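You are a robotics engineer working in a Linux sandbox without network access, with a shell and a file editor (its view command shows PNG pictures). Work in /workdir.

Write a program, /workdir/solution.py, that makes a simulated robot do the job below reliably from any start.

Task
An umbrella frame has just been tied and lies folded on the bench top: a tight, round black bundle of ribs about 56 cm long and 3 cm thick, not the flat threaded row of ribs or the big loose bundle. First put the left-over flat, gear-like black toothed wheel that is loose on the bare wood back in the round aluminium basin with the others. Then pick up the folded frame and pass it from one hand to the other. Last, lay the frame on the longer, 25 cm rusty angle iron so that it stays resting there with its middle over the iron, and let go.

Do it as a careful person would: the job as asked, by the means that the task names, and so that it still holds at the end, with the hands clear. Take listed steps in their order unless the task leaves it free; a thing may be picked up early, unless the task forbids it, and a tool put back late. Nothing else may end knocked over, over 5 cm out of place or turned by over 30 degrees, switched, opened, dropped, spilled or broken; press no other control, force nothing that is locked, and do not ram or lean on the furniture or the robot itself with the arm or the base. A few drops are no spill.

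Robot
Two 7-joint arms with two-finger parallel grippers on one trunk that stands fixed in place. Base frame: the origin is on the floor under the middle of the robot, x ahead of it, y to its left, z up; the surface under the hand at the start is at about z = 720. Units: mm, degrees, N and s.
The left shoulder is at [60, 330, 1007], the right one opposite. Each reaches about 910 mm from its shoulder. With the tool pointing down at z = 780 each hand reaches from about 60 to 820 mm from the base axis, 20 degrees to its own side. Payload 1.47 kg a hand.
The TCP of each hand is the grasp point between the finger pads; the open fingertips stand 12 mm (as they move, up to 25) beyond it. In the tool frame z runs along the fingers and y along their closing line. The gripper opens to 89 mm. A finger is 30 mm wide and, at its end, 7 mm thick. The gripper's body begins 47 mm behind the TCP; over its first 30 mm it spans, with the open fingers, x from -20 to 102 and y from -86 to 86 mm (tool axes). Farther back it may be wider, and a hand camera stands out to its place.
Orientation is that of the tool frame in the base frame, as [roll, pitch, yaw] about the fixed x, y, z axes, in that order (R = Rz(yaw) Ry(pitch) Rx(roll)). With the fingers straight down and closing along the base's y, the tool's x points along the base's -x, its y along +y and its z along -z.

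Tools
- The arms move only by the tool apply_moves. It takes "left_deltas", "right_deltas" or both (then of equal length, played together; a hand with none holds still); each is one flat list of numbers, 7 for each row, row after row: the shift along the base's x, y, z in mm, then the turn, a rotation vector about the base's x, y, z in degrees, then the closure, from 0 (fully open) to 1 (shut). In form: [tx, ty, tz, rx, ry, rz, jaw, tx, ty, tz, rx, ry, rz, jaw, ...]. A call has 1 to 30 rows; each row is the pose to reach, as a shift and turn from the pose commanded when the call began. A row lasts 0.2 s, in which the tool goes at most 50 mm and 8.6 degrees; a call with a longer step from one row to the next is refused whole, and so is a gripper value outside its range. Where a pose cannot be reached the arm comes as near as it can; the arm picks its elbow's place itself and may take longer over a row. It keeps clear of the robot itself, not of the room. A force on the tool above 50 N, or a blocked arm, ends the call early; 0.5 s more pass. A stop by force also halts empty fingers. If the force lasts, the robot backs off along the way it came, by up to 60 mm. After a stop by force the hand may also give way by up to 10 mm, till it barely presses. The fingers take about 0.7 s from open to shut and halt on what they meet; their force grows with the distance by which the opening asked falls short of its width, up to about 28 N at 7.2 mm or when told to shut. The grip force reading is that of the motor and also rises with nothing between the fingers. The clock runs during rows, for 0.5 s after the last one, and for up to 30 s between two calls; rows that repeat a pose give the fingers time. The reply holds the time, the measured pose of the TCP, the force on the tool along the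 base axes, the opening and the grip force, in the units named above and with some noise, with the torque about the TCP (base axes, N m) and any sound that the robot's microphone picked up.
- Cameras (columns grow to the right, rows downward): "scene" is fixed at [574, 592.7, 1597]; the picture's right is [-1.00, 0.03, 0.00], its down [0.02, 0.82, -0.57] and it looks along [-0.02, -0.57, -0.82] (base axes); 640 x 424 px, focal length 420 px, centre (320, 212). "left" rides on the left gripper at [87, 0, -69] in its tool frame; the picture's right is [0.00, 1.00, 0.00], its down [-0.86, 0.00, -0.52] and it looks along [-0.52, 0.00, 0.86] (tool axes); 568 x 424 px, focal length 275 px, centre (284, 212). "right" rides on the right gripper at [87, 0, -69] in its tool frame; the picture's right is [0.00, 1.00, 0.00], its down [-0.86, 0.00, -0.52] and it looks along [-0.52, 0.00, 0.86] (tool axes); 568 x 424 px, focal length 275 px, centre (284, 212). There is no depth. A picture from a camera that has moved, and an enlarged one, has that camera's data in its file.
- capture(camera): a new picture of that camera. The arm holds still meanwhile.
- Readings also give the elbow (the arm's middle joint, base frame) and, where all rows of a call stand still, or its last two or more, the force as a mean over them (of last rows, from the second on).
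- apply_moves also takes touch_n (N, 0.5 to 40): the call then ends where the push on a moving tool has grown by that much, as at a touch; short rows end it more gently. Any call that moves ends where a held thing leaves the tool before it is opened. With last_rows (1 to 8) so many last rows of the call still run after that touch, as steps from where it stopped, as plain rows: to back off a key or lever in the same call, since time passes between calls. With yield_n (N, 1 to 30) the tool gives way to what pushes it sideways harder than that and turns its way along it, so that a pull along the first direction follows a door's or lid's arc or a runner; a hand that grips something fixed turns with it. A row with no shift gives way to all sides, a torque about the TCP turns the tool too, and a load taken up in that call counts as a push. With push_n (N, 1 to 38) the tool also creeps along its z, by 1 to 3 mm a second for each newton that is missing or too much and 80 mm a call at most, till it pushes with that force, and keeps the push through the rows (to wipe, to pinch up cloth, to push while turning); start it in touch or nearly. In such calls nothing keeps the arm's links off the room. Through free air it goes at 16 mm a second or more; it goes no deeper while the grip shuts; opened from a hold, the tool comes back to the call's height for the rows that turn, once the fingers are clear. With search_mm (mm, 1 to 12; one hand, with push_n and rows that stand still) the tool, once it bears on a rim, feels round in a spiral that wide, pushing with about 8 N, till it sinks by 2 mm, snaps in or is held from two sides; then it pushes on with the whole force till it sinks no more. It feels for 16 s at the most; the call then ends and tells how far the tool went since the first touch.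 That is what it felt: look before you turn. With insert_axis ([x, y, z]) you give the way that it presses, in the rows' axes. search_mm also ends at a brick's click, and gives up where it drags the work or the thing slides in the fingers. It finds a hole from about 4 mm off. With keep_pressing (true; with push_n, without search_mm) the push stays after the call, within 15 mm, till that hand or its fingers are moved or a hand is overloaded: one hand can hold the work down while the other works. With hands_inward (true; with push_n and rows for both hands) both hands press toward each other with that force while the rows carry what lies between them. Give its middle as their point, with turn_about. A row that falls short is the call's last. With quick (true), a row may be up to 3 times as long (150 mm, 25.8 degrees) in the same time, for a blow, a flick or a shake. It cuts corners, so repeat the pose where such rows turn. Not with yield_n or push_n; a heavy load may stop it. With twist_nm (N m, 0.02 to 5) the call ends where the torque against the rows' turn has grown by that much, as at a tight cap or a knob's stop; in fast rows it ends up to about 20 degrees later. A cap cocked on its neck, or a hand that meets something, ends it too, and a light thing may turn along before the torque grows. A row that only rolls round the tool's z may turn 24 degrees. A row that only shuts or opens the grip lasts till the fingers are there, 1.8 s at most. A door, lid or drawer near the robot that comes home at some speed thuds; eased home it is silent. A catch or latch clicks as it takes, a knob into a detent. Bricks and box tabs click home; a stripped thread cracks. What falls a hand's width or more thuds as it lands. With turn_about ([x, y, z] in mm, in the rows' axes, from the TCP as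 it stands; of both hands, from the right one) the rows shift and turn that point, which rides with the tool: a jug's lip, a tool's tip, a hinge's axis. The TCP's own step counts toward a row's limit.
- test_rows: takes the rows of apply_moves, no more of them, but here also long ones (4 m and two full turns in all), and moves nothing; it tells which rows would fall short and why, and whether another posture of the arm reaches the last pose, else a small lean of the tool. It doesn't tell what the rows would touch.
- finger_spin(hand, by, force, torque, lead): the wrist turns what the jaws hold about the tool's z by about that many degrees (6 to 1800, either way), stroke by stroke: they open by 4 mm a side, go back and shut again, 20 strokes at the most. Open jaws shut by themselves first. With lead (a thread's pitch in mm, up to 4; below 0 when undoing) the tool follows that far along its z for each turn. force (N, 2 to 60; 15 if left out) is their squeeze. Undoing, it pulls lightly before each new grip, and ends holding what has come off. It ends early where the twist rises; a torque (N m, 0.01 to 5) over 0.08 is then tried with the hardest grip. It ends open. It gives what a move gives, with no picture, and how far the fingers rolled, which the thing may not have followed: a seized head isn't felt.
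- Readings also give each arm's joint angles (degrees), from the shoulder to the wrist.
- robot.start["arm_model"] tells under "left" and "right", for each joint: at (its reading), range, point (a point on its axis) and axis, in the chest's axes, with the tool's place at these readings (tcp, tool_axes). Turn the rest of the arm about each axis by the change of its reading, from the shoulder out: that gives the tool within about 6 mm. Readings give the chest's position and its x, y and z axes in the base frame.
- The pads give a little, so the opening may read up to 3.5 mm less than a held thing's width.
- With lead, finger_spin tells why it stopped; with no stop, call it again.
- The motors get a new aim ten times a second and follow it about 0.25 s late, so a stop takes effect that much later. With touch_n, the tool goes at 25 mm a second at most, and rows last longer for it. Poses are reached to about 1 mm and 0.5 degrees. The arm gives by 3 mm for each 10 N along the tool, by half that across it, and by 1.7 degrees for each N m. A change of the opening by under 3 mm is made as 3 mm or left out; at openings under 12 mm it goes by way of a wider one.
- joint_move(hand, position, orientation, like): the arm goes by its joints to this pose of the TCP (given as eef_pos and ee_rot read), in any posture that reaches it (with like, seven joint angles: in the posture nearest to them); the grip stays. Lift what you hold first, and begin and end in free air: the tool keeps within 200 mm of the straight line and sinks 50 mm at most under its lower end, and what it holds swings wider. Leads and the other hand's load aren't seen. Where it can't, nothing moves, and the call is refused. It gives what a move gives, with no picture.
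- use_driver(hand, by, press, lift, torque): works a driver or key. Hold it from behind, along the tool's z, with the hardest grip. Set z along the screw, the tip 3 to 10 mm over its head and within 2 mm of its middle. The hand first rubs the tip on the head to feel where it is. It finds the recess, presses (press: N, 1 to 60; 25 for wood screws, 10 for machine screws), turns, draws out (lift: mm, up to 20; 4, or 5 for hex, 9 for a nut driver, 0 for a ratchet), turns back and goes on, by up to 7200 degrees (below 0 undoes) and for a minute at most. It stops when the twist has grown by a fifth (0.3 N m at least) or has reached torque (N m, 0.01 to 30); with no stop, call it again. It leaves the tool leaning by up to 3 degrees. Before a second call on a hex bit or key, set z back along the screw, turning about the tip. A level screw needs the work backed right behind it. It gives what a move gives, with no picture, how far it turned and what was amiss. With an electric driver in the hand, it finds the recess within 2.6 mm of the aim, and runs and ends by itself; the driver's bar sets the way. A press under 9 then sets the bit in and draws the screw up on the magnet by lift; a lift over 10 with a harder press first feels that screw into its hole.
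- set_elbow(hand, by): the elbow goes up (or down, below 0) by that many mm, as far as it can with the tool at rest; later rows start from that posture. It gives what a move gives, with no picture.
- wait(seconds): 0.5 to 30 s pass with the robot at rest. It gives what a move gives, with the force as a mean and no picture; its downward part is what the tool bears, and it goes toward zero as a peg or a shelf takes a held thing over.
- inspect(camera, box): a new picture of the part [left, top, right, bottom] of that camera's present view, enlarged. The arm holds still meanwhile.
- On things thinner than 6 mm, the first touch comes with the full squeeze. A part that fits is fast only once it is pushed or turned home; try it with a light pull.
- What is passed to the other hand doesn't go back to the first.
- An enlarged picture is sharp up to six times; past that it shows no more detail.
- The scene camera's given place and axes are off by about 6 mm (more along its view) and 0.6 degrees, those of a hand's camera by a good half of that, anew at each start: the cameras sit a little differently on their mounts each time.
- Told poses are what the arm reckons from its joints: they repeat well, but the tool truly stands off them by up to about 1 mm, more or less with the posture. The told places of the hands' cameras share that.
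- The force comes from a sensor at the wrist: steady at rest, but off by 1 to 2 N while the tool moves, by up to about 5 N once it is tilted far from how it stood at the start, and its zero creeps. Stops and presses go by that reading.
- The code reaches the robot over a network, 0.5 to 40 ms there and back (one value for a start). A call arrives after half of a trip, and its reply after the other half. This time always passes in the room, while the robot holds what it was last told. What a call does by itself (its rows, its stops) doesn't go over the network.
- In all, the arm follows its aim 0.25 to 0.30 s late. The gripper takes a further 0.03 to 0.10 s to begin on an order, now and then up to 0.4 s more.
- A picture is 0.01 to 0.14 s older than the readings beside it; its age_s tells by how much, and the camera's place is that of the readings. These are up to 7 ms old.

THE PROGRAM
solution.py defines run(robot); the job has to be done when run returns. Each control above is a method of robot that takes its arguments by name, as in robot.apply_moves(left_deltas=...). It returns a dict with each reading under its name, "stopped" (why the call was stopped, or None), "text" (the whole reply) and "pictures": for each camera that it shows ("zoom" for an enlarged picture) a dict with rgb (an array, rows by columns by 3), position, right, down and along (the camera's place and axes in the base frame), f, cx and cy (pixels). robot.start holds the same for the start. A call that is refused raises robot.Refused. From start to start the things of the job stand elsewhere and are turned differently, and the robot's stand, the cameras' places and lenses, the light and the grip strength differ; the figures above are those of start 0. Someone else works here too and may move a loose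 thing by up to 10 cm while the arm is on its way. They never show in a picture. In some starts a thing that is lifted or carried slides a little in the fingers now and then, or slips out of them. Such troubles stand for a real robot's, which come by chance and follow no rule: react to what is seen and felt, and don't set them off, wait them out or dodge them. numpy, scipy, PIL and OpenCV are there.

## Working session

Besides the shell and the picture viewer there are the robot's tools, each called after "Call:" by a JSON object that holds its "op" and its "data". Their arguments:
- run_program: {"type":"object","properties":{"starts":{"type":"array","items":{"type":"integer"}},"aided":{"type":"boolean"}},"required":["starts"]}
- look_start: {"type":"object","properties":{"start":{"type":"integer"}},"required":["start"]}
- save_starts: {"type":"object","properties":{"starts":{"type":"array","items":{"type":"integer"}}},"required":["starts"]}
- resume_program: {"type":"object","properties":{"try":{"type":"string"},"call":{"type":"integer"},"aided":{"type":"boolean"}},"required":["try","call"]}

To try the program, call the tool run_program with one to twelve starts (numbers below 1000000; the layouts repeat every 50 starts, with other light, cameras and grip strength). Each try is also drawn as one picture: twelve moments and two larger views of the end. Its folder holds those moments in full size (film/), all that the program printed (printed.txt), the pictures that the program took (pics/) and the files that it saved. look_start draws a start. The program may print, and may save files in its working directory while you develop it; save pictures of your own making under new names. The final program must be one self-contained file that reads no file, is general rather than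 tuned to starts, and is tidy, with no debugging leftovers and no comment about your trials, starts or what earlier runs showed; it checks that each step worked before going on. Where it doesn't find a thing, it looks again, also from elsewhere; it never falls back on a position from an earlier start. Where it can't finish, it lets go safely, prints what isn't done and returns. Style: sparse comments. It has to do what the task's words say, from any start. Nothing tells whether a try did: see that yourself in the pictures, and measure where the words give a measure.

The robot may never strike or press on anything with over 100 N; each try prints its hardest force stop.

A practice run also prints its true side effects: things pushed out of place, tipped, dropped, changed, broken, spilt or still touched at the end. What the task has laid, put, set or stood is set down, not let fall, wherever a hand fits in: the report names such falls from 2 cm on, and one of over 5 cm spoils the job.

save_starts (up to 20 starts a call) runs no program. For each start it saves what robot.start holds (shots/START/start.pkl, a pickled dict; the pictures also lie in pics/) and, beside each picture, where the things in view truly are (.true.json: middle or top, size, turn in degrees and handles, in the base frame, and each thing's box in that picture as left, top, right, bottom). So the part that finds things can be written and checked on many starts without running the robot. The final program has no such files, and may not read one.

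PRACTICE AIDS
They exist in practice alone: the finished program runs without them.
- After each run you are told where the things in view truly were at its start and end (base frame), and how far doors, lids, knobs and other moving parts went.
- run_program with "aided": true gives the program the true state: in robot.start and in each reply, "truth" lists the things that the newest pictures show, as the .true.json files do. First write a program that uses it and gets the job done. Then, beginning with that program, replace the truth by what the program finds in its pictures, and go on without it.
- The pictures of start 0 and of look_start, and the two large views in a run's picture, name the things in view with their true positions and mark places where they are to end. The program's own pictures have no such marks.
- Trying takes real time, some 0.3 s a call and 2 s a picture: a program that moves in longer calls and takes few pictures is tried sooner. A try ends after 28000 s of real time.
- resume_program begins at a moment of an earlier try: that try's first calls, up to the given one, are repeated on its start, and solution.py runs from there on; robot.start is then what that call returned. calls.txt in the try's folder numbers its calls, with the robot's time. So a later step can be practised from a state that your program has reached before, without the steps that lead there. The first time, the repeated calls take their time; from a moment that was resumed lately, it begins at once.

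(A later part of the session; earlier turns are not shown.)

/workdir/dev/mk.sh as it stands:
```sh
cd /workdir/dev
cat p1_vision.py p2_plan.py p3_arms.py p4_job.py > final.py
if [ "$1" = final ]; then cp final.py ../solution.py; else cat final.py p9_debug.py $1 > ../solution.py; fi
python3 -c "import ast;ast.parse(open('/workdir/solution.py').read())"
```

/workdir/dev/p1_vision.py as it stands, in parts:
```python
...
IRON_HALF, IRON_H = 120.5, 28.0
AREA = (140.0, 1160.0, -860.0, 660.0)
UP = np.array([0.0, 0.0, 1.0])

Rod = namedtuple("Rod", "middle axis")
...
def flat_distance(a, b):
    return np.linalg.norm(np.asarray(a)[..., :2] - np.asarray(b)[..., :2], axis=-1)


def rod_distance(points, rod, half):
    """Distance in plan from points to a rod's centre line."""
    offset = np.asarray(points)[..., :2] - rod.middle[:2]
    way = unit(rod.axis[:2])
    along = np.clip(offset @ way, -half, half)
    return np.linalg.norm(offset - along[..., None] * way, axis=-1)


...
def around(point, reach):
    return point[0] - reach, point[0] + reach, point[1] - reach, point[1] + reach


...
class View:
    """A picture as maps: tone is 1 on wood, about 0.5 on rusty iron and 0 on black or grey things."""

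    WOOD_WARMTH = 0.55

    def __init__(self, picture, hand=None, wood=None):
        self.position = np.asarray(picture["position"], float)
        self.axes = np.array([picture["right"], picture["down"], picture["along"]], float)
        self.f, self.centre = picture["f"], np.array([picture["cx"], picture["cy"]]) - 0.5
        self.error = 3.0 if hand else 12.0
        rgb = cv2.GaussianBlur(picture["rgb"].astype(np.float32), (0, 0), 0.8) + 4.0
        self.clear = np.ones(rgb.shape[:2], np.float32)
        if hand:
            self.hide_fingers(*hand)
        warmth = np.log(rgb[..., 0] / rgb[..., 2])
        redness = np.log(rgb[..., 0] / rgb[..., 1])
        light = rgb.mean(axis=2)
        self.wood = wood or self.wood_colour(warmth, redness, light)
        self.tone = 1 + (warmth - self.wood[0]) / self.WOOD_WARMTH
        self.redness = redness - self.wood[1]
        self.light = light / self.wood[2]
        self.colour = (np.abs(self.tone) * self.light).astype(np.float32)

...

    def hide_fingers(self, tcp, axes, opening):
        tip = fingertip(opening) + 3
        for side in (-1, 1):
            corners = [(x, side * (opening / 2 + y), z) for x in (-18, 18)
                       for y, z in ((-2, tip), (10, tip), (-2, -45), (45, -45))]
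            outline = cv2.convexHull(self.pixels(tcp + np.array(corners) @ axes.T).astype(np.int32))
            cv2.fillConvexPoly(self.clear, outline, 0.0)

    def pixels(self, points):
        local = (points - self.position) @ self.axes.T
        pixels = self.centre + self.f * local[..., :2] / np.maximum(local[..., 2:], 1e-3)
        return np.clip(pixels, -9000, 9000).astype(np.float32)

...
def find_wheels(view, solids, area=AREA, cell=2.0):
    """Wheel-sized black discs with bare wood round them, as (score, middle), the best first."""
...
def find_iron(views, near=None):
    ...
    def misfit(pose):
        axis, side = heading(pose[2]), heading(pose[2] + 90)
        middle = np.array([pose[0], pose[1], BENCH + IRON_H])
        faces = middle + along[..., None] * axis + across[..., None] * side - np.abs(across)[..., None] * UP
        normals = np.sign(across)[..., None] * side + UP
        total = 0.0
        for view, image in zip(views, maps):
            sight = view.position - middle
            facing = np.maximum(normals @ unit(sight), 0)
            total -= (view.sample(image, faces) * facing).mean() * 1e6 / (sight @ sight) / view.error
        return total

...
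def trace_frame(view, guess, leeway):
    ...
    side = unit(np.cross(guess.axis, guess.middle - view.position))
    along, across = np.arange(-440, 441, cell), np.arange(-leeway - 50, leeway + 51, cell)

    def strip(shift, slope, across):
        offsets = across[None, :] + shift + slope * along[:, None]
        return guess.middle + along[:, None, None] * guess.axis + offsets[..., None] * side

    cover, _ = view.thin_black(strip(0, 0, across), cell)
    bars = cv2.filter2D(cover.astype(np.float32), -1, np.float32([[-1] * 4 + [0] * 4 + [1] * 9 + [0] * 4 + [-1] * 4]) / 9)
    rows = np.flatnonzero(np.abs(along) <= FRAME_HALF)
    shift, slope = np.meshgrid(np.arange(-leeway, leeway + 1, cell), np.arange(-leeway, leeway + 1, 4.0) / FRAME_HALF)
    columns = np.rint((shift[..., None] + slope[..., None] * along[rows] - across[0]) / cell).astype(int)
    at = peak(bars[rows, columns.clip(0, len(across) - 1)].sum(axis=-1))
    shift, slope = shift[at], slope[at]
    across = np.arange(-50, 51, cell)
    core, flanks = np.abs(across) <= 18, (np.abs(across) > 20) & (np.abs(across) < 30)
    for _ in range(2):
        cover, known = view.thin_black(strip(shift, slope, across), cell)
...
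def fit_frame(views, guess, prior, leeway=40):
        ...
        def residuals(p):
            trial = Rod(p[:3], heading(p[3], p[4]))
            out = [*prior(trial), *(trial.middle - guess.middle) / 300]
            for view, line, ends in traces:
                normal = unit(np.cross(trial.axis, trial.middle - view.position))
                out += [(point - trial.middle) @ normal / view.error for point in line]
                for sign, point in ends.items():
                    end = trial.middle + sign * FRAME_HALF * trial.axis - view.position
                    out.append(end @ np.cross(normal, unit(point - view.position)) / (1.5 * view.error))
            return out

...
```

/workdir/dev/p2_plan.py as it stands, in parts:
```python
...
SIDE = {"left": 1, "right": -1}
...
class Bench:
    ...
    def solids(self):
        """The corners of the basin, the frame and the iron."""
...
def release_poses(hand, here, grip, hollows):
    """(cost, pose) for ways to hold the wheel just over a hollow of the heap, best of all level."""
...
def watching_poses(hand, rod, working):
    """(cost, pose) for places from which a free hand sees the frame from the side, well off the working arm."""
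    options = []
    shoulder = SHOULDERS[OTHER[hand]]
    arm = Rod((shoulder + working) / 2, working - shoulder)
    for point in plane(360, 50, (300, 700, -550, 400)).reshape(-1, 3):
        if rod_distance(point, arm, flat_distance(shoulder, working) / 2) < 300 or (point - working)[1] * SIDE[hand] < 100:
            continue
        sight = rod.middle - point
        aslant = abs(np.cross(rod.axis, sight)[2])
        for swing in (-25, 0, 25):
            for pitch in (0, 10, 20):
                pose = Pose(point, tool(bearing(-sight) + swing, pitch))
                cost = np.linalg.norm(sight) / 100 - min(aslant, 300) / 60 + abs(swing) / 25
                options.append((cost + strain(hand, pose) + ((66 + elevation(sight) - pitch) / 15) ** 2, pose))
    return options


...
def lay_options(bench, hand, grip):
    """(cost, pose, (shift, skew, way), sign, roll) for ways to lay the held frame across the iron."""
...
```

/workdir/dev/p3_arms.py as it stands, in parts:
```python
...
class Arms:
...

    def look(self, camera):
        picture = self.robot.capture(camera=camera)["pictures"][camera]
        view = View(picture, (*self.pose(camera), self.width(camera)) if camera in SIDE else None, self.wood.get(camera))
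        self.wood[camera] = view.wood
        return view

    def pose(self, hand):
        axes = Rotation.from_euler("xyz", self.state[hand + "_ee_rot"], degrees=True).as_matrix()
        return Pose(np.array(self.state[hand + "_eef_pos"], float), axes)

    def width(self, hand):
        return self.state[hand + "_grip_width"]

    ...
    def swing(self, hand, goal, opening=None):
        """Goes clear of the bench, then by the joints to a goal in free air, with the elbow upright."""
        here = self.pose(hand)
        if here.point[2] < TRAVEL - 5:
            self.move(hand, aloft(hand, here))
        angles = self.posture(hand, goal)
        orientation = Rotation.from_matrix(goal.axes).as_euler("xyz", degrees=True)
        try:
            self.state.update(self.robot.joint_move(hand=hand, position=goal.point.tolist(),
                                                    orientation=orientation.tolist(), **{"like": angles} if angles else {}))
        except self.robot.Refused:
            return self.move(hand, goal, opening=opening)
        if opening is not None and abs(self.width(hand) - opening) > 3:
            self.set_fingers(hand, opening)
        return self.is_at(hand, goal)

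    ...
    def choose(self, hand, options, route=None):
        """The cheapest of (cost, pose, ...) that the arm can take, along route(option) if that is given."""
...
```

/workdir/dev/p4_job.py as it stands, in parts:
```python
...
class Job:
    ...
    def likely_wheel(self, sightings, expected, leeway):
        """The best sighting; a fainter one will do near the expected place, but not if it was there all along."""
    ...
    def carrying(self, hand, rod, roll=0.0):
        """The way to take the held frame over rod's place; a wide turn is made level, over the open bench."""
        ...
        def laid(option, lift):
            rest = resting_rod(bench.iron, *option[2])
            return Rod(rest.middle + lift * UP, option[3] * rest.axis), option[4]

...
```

```bash
cd /workdir && cat dev/p4_job.py; cat dev/p9_debug.py
```

```text
# ---------------------------------------------------------------- the job

CARRY = BENCH + FRAME_R + 62
TURNING = {"left": np.array([480.0, -60.0, CARRY]), "right": np.array([520.0, -270.0, CARRY])}
SURVEYS = [{"left": (360, 80, 1100), "right": (360, -340, 1100)}, {"left": (590, 150, 1050), "right": (610, -270, 1050)},
           {"left": (520, -30, 1050), "right": (560, -480, 1050)}, {"left": (400, 330, 1100), "right": (400, -110, 1100)}]
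PARKING = {hand: lookout(hand, (320, 520 * SIDE[hand], 1050)) for hand in SIDE}


def same_height(known):
    def prior(rod):
        sign = np.sign(rod.axis @ known.axis)
        return [(rod.middle[2] - known.middle[2] + end * (sign * rod.axis[2] - known.axis[2])) / 2
                for end in (-FRAME_HALF, FRAME_HALF)]
    return prior


def has_moved(before, now):
    return flat_distance(before.middle, now.middle) > 16 or abs(before.axis @ now.axis) < 0.997


def between_pads(rod, pose):
    """The held frame in the tool's axes."""
    grip = to_tool(rod, pose)
    return Rod(grip.middle * [1, 0, 1], unit(grip.axis * [1, 0, 1]))


def pinch_point(grip):
    return grip.middle - grip.middle[0] / grip.axis[0] * grip.axis


def middle_over(rod, iron, margin):
    offset = rod.middle - iron.middle
    return abs(offset @ iron.axis) < IRON_HALF - 25 and abs(np.cross(iron.axis, offset)[2]) < margin


class Job:
    def __init__(self, robot):
        self.arms = Arms(robot)
        self.bench = Bench()
        self.wheel = self.wheel_grip = self.lost_at = self.grip = None
        self.lookalikes = []
        self.todo = ["the wheel is not in the basin", "the frame is not passed over", "the frame is not on the iron"]

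    def survey(self, wanted):
        """Looks over the bench from more and more places until wanted() holds."""
        arms, bench, views = self.arms, self.bench, []
        for number, places in enumerate(SURVEYS):
            for hand in sorted(SIDE, key=lambda hand: SIDE[hand] * (arms.pose(hand).point[1] - places[hand][1])):
                arms.swing(hand, lookout(hand, places[hand]), opening=89)
            views += [arms.look(hand) for hand in SIDE]
            if number == 0:
                continue
            basin = find_basin(views)
            bench.basin = bench.basin if basin is None else basin
            bench.iron = find_iron(views) or bench.iron and find_iron(views, bench.iron.middle)
            bench.frame = find_frame(views, bench.iron)
            if bench.basin is None:
                continue
            sightings = [found for view in views for found in find_wheels(view, bench.solids())]
            self.wheel = self.likely_wheel(sightings, self.lost_at, 180)
            if self.wheel is not None and not self.lookalikes:
                self.lookalikes = [middle for _, middle in sightings if flat_distance(middle, self.wheel) > 40]
            bench.chart(views, self.wheel)
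            if wanted():
                return True
        return False

    def skim(self, hand, goals, outline, margin, **things):
        """Poses through the goals, raised as far as outline(pose) needs to pass over the things on the bench."""
        arms = self.arms
        poses = arms.path(hand, goals, 20, 5)
        levels = []
        for pose in poses:
            points = outline(pose)
            tops = np.minimum(self.bench.height(points, **things), BENCH + BASIN_H + 8)
            levels.append(pose.point[2] + max((tops - points[:, 2]).max() + margin, 0))
        levels = np.maximum.accumulate(levels)
        for k in range(len(levels) - 1, 0, -1):
            levels[k - 1] = max(levels[k - 1], levels[k] - 15)
        here = arms.pose(hand)
        rise = arms.path(hand, [raised(here, levels[0] - poses[0].point[2])], 15, 5)
        return rise + [raised(pose, level - pose.point[2]) for pose, level in zip(poses, levels)]

    # The wheel

    def likely_wheel(self, sightings, expected, leeway):
        """The best sighting; a fainter one will do near the expected place, but not if it was there all along."""
        best, wheel = 0.75, None
        for score, middle in sightings:
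            if any(flat_distance(middle, other) < 20 for other in self.lookalikes):
                score -= 0.15
            elif expected is not None and flat_distance(middle, expected) < leeway:
                score += 0.3
            if score > best:
                best, wheel = score, middle
        return wheel

    def holds_wheel(self, hand):
        return self.arms.jaw[hand] == 1 and 7 < self.arms.width(hand) < 30

    def return_wheel(self):
        """Done when the wheel has left the hand over the basin and none is seen on the bench."""
        arms, bench, delivered = self.arms, self.bench, False
        self.survey(lambda: self.wheel is not None and bench.frame and bench.iron)
        for _ in range(7):
            if self.wheel is None:
                break
            hand = min(SIDE, key=lambda hand: 2 * least_cost(wheel_grasps(bench, hand, self.wheel))
                       + min(20, least_cost(basin_poses(bench, hand))))
            arms.swing(OTHER[hand], PARKING[OTHER[hand]])
            taken = self.take_wheel(hand)
            placed = taken and self.set_wheel_down(hand)
            self.lost_at = None if placed else arms.pose(hand).point
            self.survey(lambda: bench.frame and bench.iron and (placed or self.wheel is not None))
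            if taken:
                delivered = placed or self.wheel is None and flat_distance(self.lost_at, bench.basin) < BASIN_R + 30
        if self.wheel is not None:
            raise Failure("the wheel could not be moved")
        if not delivered:
            raise Failure("no loose wheel or no basin in sight")

    def sight_wheel(self, hand):
        """Looks for the wheel under the hand, then from higher up."""
        for lift in (0, 110):
            if lift:
                self.arms.move(hand, raised(self.arms.pose(hand), lift))
            view = self.arms.look(hand)
            wheel = self.likely_wheel(find_wheels(view, self.bench.solids(), around(self.wheel, 170), 1.0), self.wheel, 25)
            if wheel is not None:
                self.wheel = wheel
                self.bench.chart([view], wheel)
                return True
        return False

    def take_wheel(self, hand):
        arms = self.arms
        for _ in range(6):
            aim = self.wheel
            option = arms.choose(hand, wheel_grasps(self.bench, hand, aim))
            if option is None:
                return False
            pose = option[1]
            arrived = arms.hover(hand, raised(pose, 45), WHEEL_OPENING)
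            if not self.sight_wheel(hand):
                return False
            if flat_distance(aim, self.wheel) > 14 or not arrived:
                continue
            pose = Pose(pose.point + self.wheel - aim, pose.axes)
            arms.move(hand, raised(pose, 20))
            arms.feel(hand, pose, 4)
            if arms.pose(hand).point[2] < pose.point[2] + 4:
                arms.set_fingers(hand, 0)
            if self.holds_wheel(hand) and arms.move(hand, raised(pose, 12), step=8) and self.holds_wheel(hand):
                self.wheel_grip = to_tool(Rod(self.wheel, UP), pose)
                return True
            arms.move(hand, raised(pose, 45), opening=WHEEL_OPENING, step=15)
        return False

    def set_wheel_down(self, hand):
        """Sets the wheel on the heap or, failing that, where the other hand can get it; True for the heap."""
        arms, bench = self.arms, self.bench

        def outline(pose):
            return np.vstack([hand_outline(pose, opening) for opening in (24, 70)])

        def route(option):
            return self.skim(hand, [option[1]], outline, 14)

        for _ in range(4):
            option = arms.choose(hand, basin_poses(bench, hand), route)
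            if option is None:
                break
            arrived = arms.follow(hand, route(option))
            hollows = self.sight_heap(hand) if self.holds_wheel(hand) else None
            if not self.holds_wheel(hand):
                return False
            option = arrived and hollows and arms.choose(hand, release_poses(hand, arms.pose(hand), self.wheel_grip, hollows))
            if option:
                # Pressed pieces would spring out of the basin, so the wheel is never pushed into the heap.
                arms.move(hand, raised(option[1], 20), step=20)
                if not arms.feel(hand, option[1], 1.5, step=2):
                    arms.draw_back(hand, 5)
                return self.release(hand)
        option = arms.choose(hand, relay_poses(bench, hand), route)
        if option:
            arms.follow(hand, route(option))
        self.put_down(hand)
        return False

    def sight_heap(self, hand):
        """The heap's hollows, from two close pictures; None if the basin isn't where it was."""
        arms, bench = self.arms, self.bench
        here, aim = arms.pose(hand), bench.basin
        views = [arms.look(hand)]
        aside = np.copysign(40, (aim - here.point) @ here.axes[:, 1]) * here.axes[:, 1]
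        arms.move(hand, Pose(here.point + aside, here.axes), step=20)
        views.append(arms.look(hand))
        basin = find_basin(views, aim)
        if basin is None:
            arms.move(hand, drawn_in(hand, raised(here, 180), REACH - 10))
            basin = find_basin([arms.look(hand)], aim)
            arms.move(hand, here)
        if basin is not None and flat_distance(basin, aim) < 25:
            return find_hollows(views, (aim + basin) / 2) + [(BASIN_H + 5, basin)]
        bench.basin = aim if basin is None else basin
        return None

    def put_down(self, hand):
        """Lowers what the hand holds until it rests on the bench, and lets go."""
        arms = self.arms
        here = arms.pose(hand)
        if arms.width(hand) > 7:
            arms.feel(hand, raised(here, BENCH - 2 - lowest_tip(here, arms.width(hand))), 2, step=2)
        self.release(hand)

    def release(self, hand):
        """Opens the fingers more and more as they rise, so that they plough nothing; False if they were empty."""
        held = self.arms.width(hand) > 7
        self.arms.set_fingers(hand, 34)
        for rise, opening in ((7, 34), (8, 50), (36, 89)):
            self.arms.draw_back(hand, rise, opening)
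        return held

    # The frame

    def holds_frame(self, hand):
        return self.arms.jaw[hand] == 1 and 18 < self.arms.width(hand) < 34

    def take_frame(self, hand, passing):
        arms, bench, watcher = self.arms, self.bench, OTHER[hand]
        for _ in range(5):
            option = arms.choose(hand, frame_grasps(bench, hand, passing))
            if option is None:
                return False
            pose, aim = option[1], bench.frame
            self.watch(watcher, aim, pose.point)
            arms.hover(hand, raised(pose, 45), FRAME_OPENING)
            views = [arms.look(hand), arms.look(watcher)]
            sighting = fit_frame(views, aim, same_height(aim), leeway=130)
            if sighting is None:
                return False
            bench.frame = sighting.rod
            if has_moved(aim, bench.frame) or not arms.is_at(hand, raised(pose, 45)):
                continue
            # The near picture tells best where the frame's line is, the earlier ones where its middle is.
            line = (fit_frame(views[:1], bench.frame, same_height(aim), leeway=24) or sighting).rod
            slide = (0.7 * aim.middle + 0.3 * bench.frame.middle - line.middle) @ line.axis
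            bench.frame = Rod(line.middle + slide * line.axis, line.axis)
            now = to_tool(bench.frame, pose)
            turned = Rotation.from_rotvec([0, 0, np.arctan(now.axis[1] / now.axis[0])]).as_matrix()
            pose = Pose(pose.point + pinch_point(now)[1] * pose.axes[:, 1], pose.axes @ turned)
            arms.move(hand, raised(pose, 30))
            arms.feel(hand, pose, 4)
            if arms.pose(hand).point[2] < pose.point[2] + 4:
                arms.set_fingers(hand, 0)
            if self.holds_frame(hand):
                self.grip = between_pads(bench.frame, arms.pose(hand))
                return True
            arms.set_fingers(hand, FRAME_OPENING)
            arms.move(hand, raised(pose, 45))
        return False

    def watch(self, hand, rod, working):
        option = self.arms.choose(hand, watching_poses(hand, rod, working))
        self.arms.swing(hand, option[1] if option else PARKING[hand], opening=89)

    def measure_grip(self, hand, view):
        """Updates how the frame lies in the hand from another camera's picture, and gives its place."""
        pose, grip = self.arms.pose(hand), self.grip

        def pinched(rod):
            held = to_tool(rod, pose)
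            pinch = pinch_point(held)
            return [pinch[1] / 2, held.axis[1] * 100, (pinch[2] - pinch_point(grip)[2]) / 4,
                    (held.middle - grip.middle) @ grip.axis / 7]

        sighting = fit_frame([view], from_tool(grip, pose), pinched, leeway=90)
        if sighting:
            self.grip = between_pads(sighting.rod, pose)
        return from_tool(self.grip, pose)

    def carrying(self, hand, rod, roll=0.0):
        """The way to take the held frame over rod's place; a wide turn is made level, over the open bench."""
        arms = self.arms
        goals = [holding_pose(self.grip, rod, roll)]
        if arms.turn_to(hand, goals[0]) > 30:
            goals[:0] = [holding_pose(self.grip, Rod(TURNING[hand], heading(bearing(axis))))
                         for axis in (from_tool(self.grip, arms.pose(hand)).axis, rod.axis)]
        return self.skim(hand, goals, lambda pose: frame_outline(from_tool(self.grip, pose)), 28, frame=False)

    def carry(self, hand, rod, roll=0.0):
        return self.arms.follow(hand, self.carrying(hand, rod, roll)) and self.holds_frame(hand)

    def present(self, hand, toward):
        """Holds the frame level and square in front of the robot, close to where it is."""
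        middle = from_tool(self.grip, self.arms.pose(hand)).middle
        rod = Rod(np.array([*np.clip(middle[:2], [390, -230], [520, -110]), CARRY]), np.array([0.0, toward, 0.0]))
        self.carry(hand, rod)
        return self.holds_frame(hand)

    def pass_frame(self, giver):
        arms, taker = self.arms, OTHER[giver]
        away = np.array([0.0, 120.0 * SIDE[taker], 0.0])
        for _ in range(4):
            if not self.present(giver, SIDE[taker]):
                return False
            self.watch(taker, from_tool(self.grip, arms.pose(giver)), arms.pose(giver).point)
            rod = self.measure_grip(giver, arms.look(taker))
            if abs(elevation(rod.axis)) > 4 or not self.holds_frame(giver):
                continue
            pose = gripping_pose(Rod(rod.middle, -rod.axis), max(GRIP_OFFSET, 2 * GRIP_OFFSET + self.grip.middle[0]))
            beside = Pose(pose.point + away + 150 * UP, pose.axes)
            arms.swing(taker, beside)
            if arms.move(taker, raised(pose, 50), opening=FRAME_OPENING + 12) and self.holds_frame(giver):
                arms.feel(taker, pose, 3, step=5)
                if arms.is_at(taker, pose):
                    arms.set_fingers(taker, 0)
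            if self.holds_frame(taker):
                self.grip = between_pads(rod, arms.pose(taker))
                arms.set_fingers(giver, FRAME_OPENING + 12)
                passed, here = self.holds_frame(taker), arms.pose(giver)
                arms.move(giver, raised(here, 60), Pose(here.point - away + 200 * UP, here.axes))
                return passed
            arms.set_fingers(taker, FRAME_OPENING + 12)
            arms.move(taker, raised(pose, 50), beside)
        return False

    def hand_over(self):
        """Gets the frame into the hand that is better placed to lay it, by way of the other."""
        bench = self.bench
        for _ in range(5):
            if not (bench.frame and bench.iron):
                raise Failure("no frame or no iron in sight")
            taker = min(SIDE, key=lambda hand: flat_distance(SHOULDERS[hand], bench.iron.middle))
            if self.take_frame(OTHER[taker], True) and self.pass_frame(OTHER[taker]):
                return taker
            self.let_go()
            self.survey(lambda: bench.frame and bench.iron)
        raise Failure("the frame could not be passed")

    def lay_frame(self, hand):
        arms, bench, watcher = self.arms, self.bench, OTHER[hand]

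        def laid(option, lift):
            rest = resting_rod(bench.iron, *option[2])
            return Rod(rest.middle + lift * UP, option[3] * rest.axis), option[4]

        for _ in range(5):
            if not self.holds_frame(hand):
                return
            option = arms.choose(hand, lay_options(bench, hand, self.grip), lambda option: self.carrying(hand, *laid(option, 35)))
            if option is None:
                raise Failure("the iron is out of reach")
            aim = bench.iron
            self.watch(watcher, laid(option, 0)[0], option[1].point)
            if not self.carry(hand, *laid(option, 35)):
                continue
            view = arms.look(watcher)
            self.measure_grip(hand, view)
            bench.iron = find_iron([view], aim.middle) or aim
            if has_moved(aim, bench.iron):
                continue
            bench.iron = Rod((aim.middle + bench.iron.middle) / 2, aim.axis)
            pose = holding_pose(self.grip, *laid(option, 0))
            if not (arms.move(hand, raised(pose, 15), step=15, turn=3) and self.holds_frame(hand)):
                continue
            arms.feel(hand, raised(pose, -12), 2.5, step=2)
            if not self.holds_frame(hand):
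                return
            rod = self.measure_grip(hand, arms.look(watcher))
            if middle_over(rod, bench.iron, 18) and abs(rod.middle[2] - laid(option, 0)[0].middle[2]) < 12:
                arms.set_fingers(hand, 40)
                arms.draw_back(hand, 50)
                return
            arms.move(hand, raised(arms.pose(hand), 35), step=15)

    def frame_rests(self):
        frame, iron = self.bench.frame, self.bench.iron
        return over_ridge(frame, iron) and middle_over(frame, iron, 22) and abs(frame.axis @ iron.axis) < 0.87

    def rest_frame(self, hand):
        """From here on only the receiving hand touches the frame."""
        bench = self.bench
        for _ in range(5):
            if self.holds_frame(hand) or self.take_frame(hand, False):
                self.lay_frame(hand)
            self.let_go()
            if not self.survey(lambda: bench.frame and bench.iron):
                raise Failure("no frame or no iron in sight")
            if self.frame_rests():
                return
        raise Failure("the frame does not stay on the iron")

    def let_go(self):
        """Sets down whatever a hand still holds."""
        for hand in SIDE:
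            if self.arms.jaw[hand] == 1:
                if self.grip is not None and self.holds_frame(hand):
                    self.present(hand, np.copysign(1, from_tool(self.grip, self.arms.pose(hand)).axis[1]))
                self.put_down(hand)

    def run(self):
        self.return_wheel()
        self.todo.pop(0)
        taker = self.hand_over()
        self.todo.pop(0)
        self.rest_frame(taker)


def run(robot):
    job = Job(robot)
    try:
        job.run()
    except Exception as trouble:
        print(f"Stopped ({trouble}): {'; '.join(job.todo)}.")
        with suppress(robot.Refused):
            job.let_go()


# ---- debugging wrapper (dev only)
import functools, traceback, sys
np.set_printoptions(precision=1, suppress=True, linewidth=200)
_T={}; _LOG=[]
def _p(*a): _LOG.append(' '.join(str(x) for x in a).replace('array',''))
def _tf():
    t=_T.get('folded umbrella frame')
    return t and (t['centre'],t['yaw'],t['tilt'],t['foot_top_z'])
def _fmt(v):
    if isinstance(v,Rod): return 'Rod(%s y%.1f e%.1f)'%(v.middle,bearing(v.axis),elevation(v.axis))
    if isinstance(v,Pose): return 'Pose(%s %s)'%(v.point,Rotation.from_matrix(v.axes).as_euler('xyz',degrees=True).round())
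    if isinstance(v,(tuple,list)): return '('+' '.join(_fmt(x) for x in v)+')'
    if isinstance(v,float): return '%.2f'%v
    if isinstance(v,View): return 'view'
    if callable(v): return 'fn'
    return str(v)
class _Spy:
    def __init__(s,r): s._r=r; s.start=r.start; s.Refused=r.Refused; s.n=0; s.clock=0
    def __getattr__(s,name):
        f=getattr(s._r,name)
        def call(**kw):
            s.n+=1
            try: r=f(**kw)
            except s.Refused as e: _p('   REFUSED',name,e); raise
            s.clock=r.get('clock',s.clock)
            if name=='capture':
                for t in r.get('truth',[]): _T[t['name']]=t
            if r.get('stopped'): _p('   #%d stop'%s.n,('touch' if 'as much as was asked' in r['stopped'] else r['stopped'][:160]),r.get('left_eef_pos'),r.get('right_eef_pos'),r.get('left_grip_width'),r.get('right_grip_width'))
            for k in r:
                if 'short' in k or ('reach' in k and 'every row' not in k) or 'sound' in k or 'heard' in k: _p('   #%d'%s.n,name,k,str(r[k])[:150])
            return r
        return call
def _trace(cls,name,extra=None):
    f=getattr(cls,name)
    @functools.wraps(f)
    def g(self,*a,**k):
        r=f(self,*a,**k)
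        _p('#%d t%.0f'%(_S.n,_S.clock),name,_fmt([x for x in a if not isinstance(x,list)]),'->',_fmt(r),extra(self,*a) if extra else '')
        return r
    setattr(cls,name,g)
_trace(Arms,'choose'); _trace(Arms,'set_fingers',lambda a,h,*_:a.width(h))
_trace(Arms,'hover',lambda a,h,*_:np.array(a.state[h+'_joint angles']).round())
_trace(Job,'carry',lambda j,h,*_:(np.array(j.arms.state[h+'_joint angles']).round(),j.arms.width(h)))
_sw=Arms.swing
def _swing(self,hand,goal,opening=None):
    r=_sw(self,hand,goal,opening)
    if not r or abs(self.state[hand+'_joint angles'][2])>25: _p('#%d'%_S.n,'swing',hand,_fmt(goal),r,np.array(self.state[hand+'_joint angles']).round())
    return r
Arms.swing=_swing
_trace(Job,'survey',lambda j,*a:_fmt(('wheel',j.wheel,'basin',j.bench.basin,'frame',j.bench.frame,'iron',j.bench.iron,'front',j.bench.front)))
_trace(Job,'sight_wheel',lambda j,*a:(j.wheel,_T.get('fallen notch',{}).get('centre')))
for _n in ('take_wheel','set_wheel_down','pass_frame','lay_frame'): _trace(Job,_n)
_trace(Job,'release',lambda j,h,*a:j.arms.pose(h).point-j.bench.basin*[1,1,0])
_fh=find_hollows
def find_hollows(v,b):
    r=_fh(v,b); m=min(r,key=lambda x:x[0]) if r else None
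    _p('hollows',b,len(r),m and ('%.1f'%m[0],m[1]-b),'median %.1f'%np.median([x[0] for x in r]) if r else ''); return r
_trace(Job,'take_frame',lambda j,*a:_fmt((j.bench.frame,j.grip,_tf())))
_trace(Job,'measure_grip',lambda j,h,*a:_fmt((j.grip,_tf())))
for _n in ('frame_rests',):
    if hasattr(Job,_n): _trace(Job,_n,lambda j,*a:_fmt((j.bench.frame,j.bench.iron,_tf())))
_jr=Job.run
def _jrun(self):
    global _J
    _J=self
    try: _jr(self)
    except Failure: raise
    except Exception: _p(traceback.format_exc()); print(traceback.format_exc()[-600:]); raise
Job.run=_jrun
_run=run
def run(robot):
    global _S
    _S=_Spy(robot)
    try: _run(_S)
    except Exception: _p(traceback.format_exc()); print(traceback.format_exc()[-600:])
    f,i,w,b=(_T.get(n) for n in ('folded umbrella frame','angle iron rest','fallen notch','aluminium basin'))
    if f and i:
        d=np.array(f['centre'])-i['centre']
        m='END across %.1f along %.1f z %.0f skew %.0f tilt %s'%(d@heading(i['yaw']+90),d@heading(i['yaw']),f['centre'][2],wrap(2*(f['yaw']-i['yaw']-90))/2,f['tilt'])+(' wheel r %.0f z %.0f'%(flat_distance(w['centre'],b['centre']),w['centre'][2]) if w and b else '')
        _p(m); print(m)
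    open('log.txt','w').write('\n'.join(_LOG)+'\n')
```

```bash
cd /workdir/dev && cp -r /workdir/dev /workdir/dev_bak_ctx5 && python3 - <<'EOF'
import re
def sub(fn, old, new):
    s=open(fn).read()
    assert s.count(old)==1,(fn,old,s.count(old))
    open(fn,'w').write(s.replace(old,new))
sub('p1_vision.py','''    bars = cv2.filter2D(cover.astype(np.float32), -1, np.float32([[-1] * 4 + [0] * 4 + [1] * 9 + [0] * 4 + [-1] * 4]) / 9)
''','''    ridge = np.float32([[-1] * 4 + [0] * 4 + [1] * 9 + [0] * 4 + [-1] * 4]) / 9
    bars = cv2.filter2D(cover.astype(np.float32), -1, ridge)
''')
sub('p1_vision.py','''    WOOD_WARMTH = 0.55

    def __init__(self, picture, hand=None, wood=None):''','''    WOOD_WARMTH = 0.55

    def __init__(self, picture, pose, opening, wood=None):''')
sub('p1_vision.py','''        self.error = 3.0 if hand else 12.0
''','')
sub('p1_vision.py','''        if hand:
            self.hide_fingers(*hand)
''','''        self.hide_fingers(pose, opening)
''')
sub('p1_vision.py','''    def hide_fingers(self, tcp, axes, opening):''','''    def hide_fingers(self, pose, opening):''')
sub('p1_vision.py','''self.pixels(tcp + np.array(corners) @ axes.T)''','''self.pixels(pose.point + np.array(corners) @ pose.axes.T)''')
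sub('p1_vision.py','''1e6 / (sight @ sight) / view.error''','''1e6 / (sight @ sight) / SIGHT_ERROR''')
sub('p1_vision.py','''@ normal / view.error for''','''@ normal / SIGHT_ERROR for''')
sub('p1_vision.py','''(1.5 * view.error)''','''(1.5 * SIGHT_ERROR)''')
sub('p1_vision.py','''AREA = (140.0, 1160.0, -860.0, 660.0)
''','''AREA = (140.0, 1160.0, -860.0, 660.0)
SIGHT_ERROR = 3.0
''')
sub('p2_plan.py','''        if rod_distance(point, arm, flat_distance(shoulder, working) / 2) < 300 or (point - working)[1] * SIDE[hand] < 100:
''','''        clearance = rod_distance(point, arm, flat_distance(shoulder, working) / 2)
        if clearance < 300 or (point - working)[1] * SIDE[hand] < 100:
''')
sub('p3_arms.py','''    def look(self, camera):
        picture = self.robot.capture(camera=camera)["pictures"][camera]
        view = View(picture, (*self.pose(camera), self.width(camera)) if camera in SIDE else None, self.wood.get(camera))
        self.wood[camera] = view.wood
''','''    def look(self, hand):
        picture = self.robot.capture(camera=hand)["pictures"][hand]
        view = View(picture, self.pose(hand), self.width(hand), self.wood.get(hand))
        self.wood[hand] = view.wood
''')
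sub('p3_arms.py','''        orientation = Rotation.from_matrix(goal.axes).as_euler("xyz", degrees=True)
        try:
            self.state.update(self.robot.joint_move(hand=hand, position=goal.point.tolist(),
                                                    orientation=orientation.tolist(), **{"like": angles} if angles else {}))
''','''        orientation = Rotation.from_matrix(goal.axes).as_euler("xyz", degrees=True).tolist()
        try:
            self.state.update(self.robot.joint_move(hand=hand, position=goal.point.tolist(), orientation=orientation,
                                                    **{"like": angles} if angles else {}))
''')
sub('p4_job.py','''SURVEYS = [{"left": (360, 80, 1100), "right": (360, -340, 1100)}, {"left": (590, 150, 1050), "right": (610, -270, 1050)},
           {"left": (520, -30, 1050), "right": (560, -480, 1050)}, {"left": (400, 330, 1100), "right": (400, -110, 1100)}]
''','''SURVEYS = [{"left": (360, 80, 1100), "right": (360, -340, 1100)},
           {"left": (590, 150, 1050), "right": (610, -270, 1050)},
           {"left": (520, -30, 1050), "right": (560, -480, 1050)},
           {"left": (400, 330, 1100), "right": (400, -110, 1100)}]
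''')
sub('p4_job.py','''            wheel = self.likely_wheel(find_wheels(view, self.bench.solids(), around(self.wheel, 170), 1.0), self.wheel, 25)
''','''            sightings = find_wheels(view, self.bench.solids(), around(self.wheel, 170), 1.0)
            wheel = self.likely_wheel(sightings, self.wheel, 25)
''')
sub('p4_job.py','''            option = arrived and hollows and arms.choose(hand, release_poses(hand, arms.pose(hand), self.wheel_grip, hollows))
            if option:
''','''            if not (arrived and hollows):
                continue
            option = arms.choose(hand, release_poses(hand, arms.pose(hand), self.wheel_grip, hollows))
            if option:
''')
sub('p4_job.py','''            return Rod(rest.middle + lift * UP, option[3] * rest.axis), option[4]

''','''            return Rod(rest.middle + lift * UP, option[3] * rest.axis), option[4]

        def route(option):
            return self.carrying(hand, *laid(option, 35))

''')
sub('p4_job.py','''lay_options(bench, hand, self.grip), lambda option: self.carrying(hand, *laid(option, 35)))''','''lay_options(bench, hand, self.grip), route)''')
EOF
sh mk.sh final; awk 'length>120{print FILENAME":"FNR": "length}' ../solution.py
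python3 - <<'EOF'
import ast,re,collections
src=open('/workdir/solution.py').read()
t=ast.parse(src)
names=set()
for n in ast.walk(t):
    if isinstance(n,(ast.FunctionDef,ast.ClassDef)): names.add(n.name)
    if isinstance(n,ast.Name) and isinstance(n.ctx,ast.Store): names.add(n.id)
    if isinstance(n,ast.Attribute) and isinstance(n.ctx,ast.Store): names.add(n.attr)
    if isinstance(n,ast.arg): names.add(n.arg)
for n in sorted(names):
    c=len(re.findall(r'\b'+n+r'\b',src))
    if c<2: print('once',n)
# unused locals/args per function
for f in ast.walk(t):
    if isinstance(f,ast.FunctionDef):
        st={n.id for n in ast.walk(f) if isinstance(n,ast.Name) and isinstance(n.ctx,ast.Store)}|{a.arg for a in f.args.args}
        ld={n.id for n in ast.walk(f) if isinstance(n,ast.Name) and isinstance(n.ctx,ast.Load)}
        u=st-ld-{'_','self'}
        if u: print(f.name,u)
import builtins
glob=set(dir(builtins))|names|{'namedtuple','suppress','cv2','np','least_squares','minimize','Rotation','trouble'}
print({n.id for n in ast.walk(t) if isinstance(n,ast.Name) and isinstance(n.ctx,ast.Load)}-glob)
EOF
sh mk.sh; cat sm.py
```

```text
set()
import sys,glob,re
# summary of the notable events in a batch
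for d in sorted(glob.glob(f'/workdir/runs/{sys.argv[1]}_start*'),key=lambda p:int(p.split('start')[1])):
    L=open(d+'/log.txt').read().splitlines()
    n=lambda k:sum(k in l for l in L)
    print(d.split('/')[-1],'surveys',n(' survey '),'wheel tries',n('sight_wheel'),'takes',n(' take_frame'),'measures',n('measure_grip'),'|',L[-1][:90] if L[-1].startswith('END') else '')
    for l in L:
        if any(k in l for k in ('REFUSED','left the tool','heard','reach','short',' swing ','Traceback','Error')) or ('stop ' in l and 'touch' not in l) or ('-> False' in l) or ('choose' in l and '-> None' in l): print('     ',l.strip()[:190])
```

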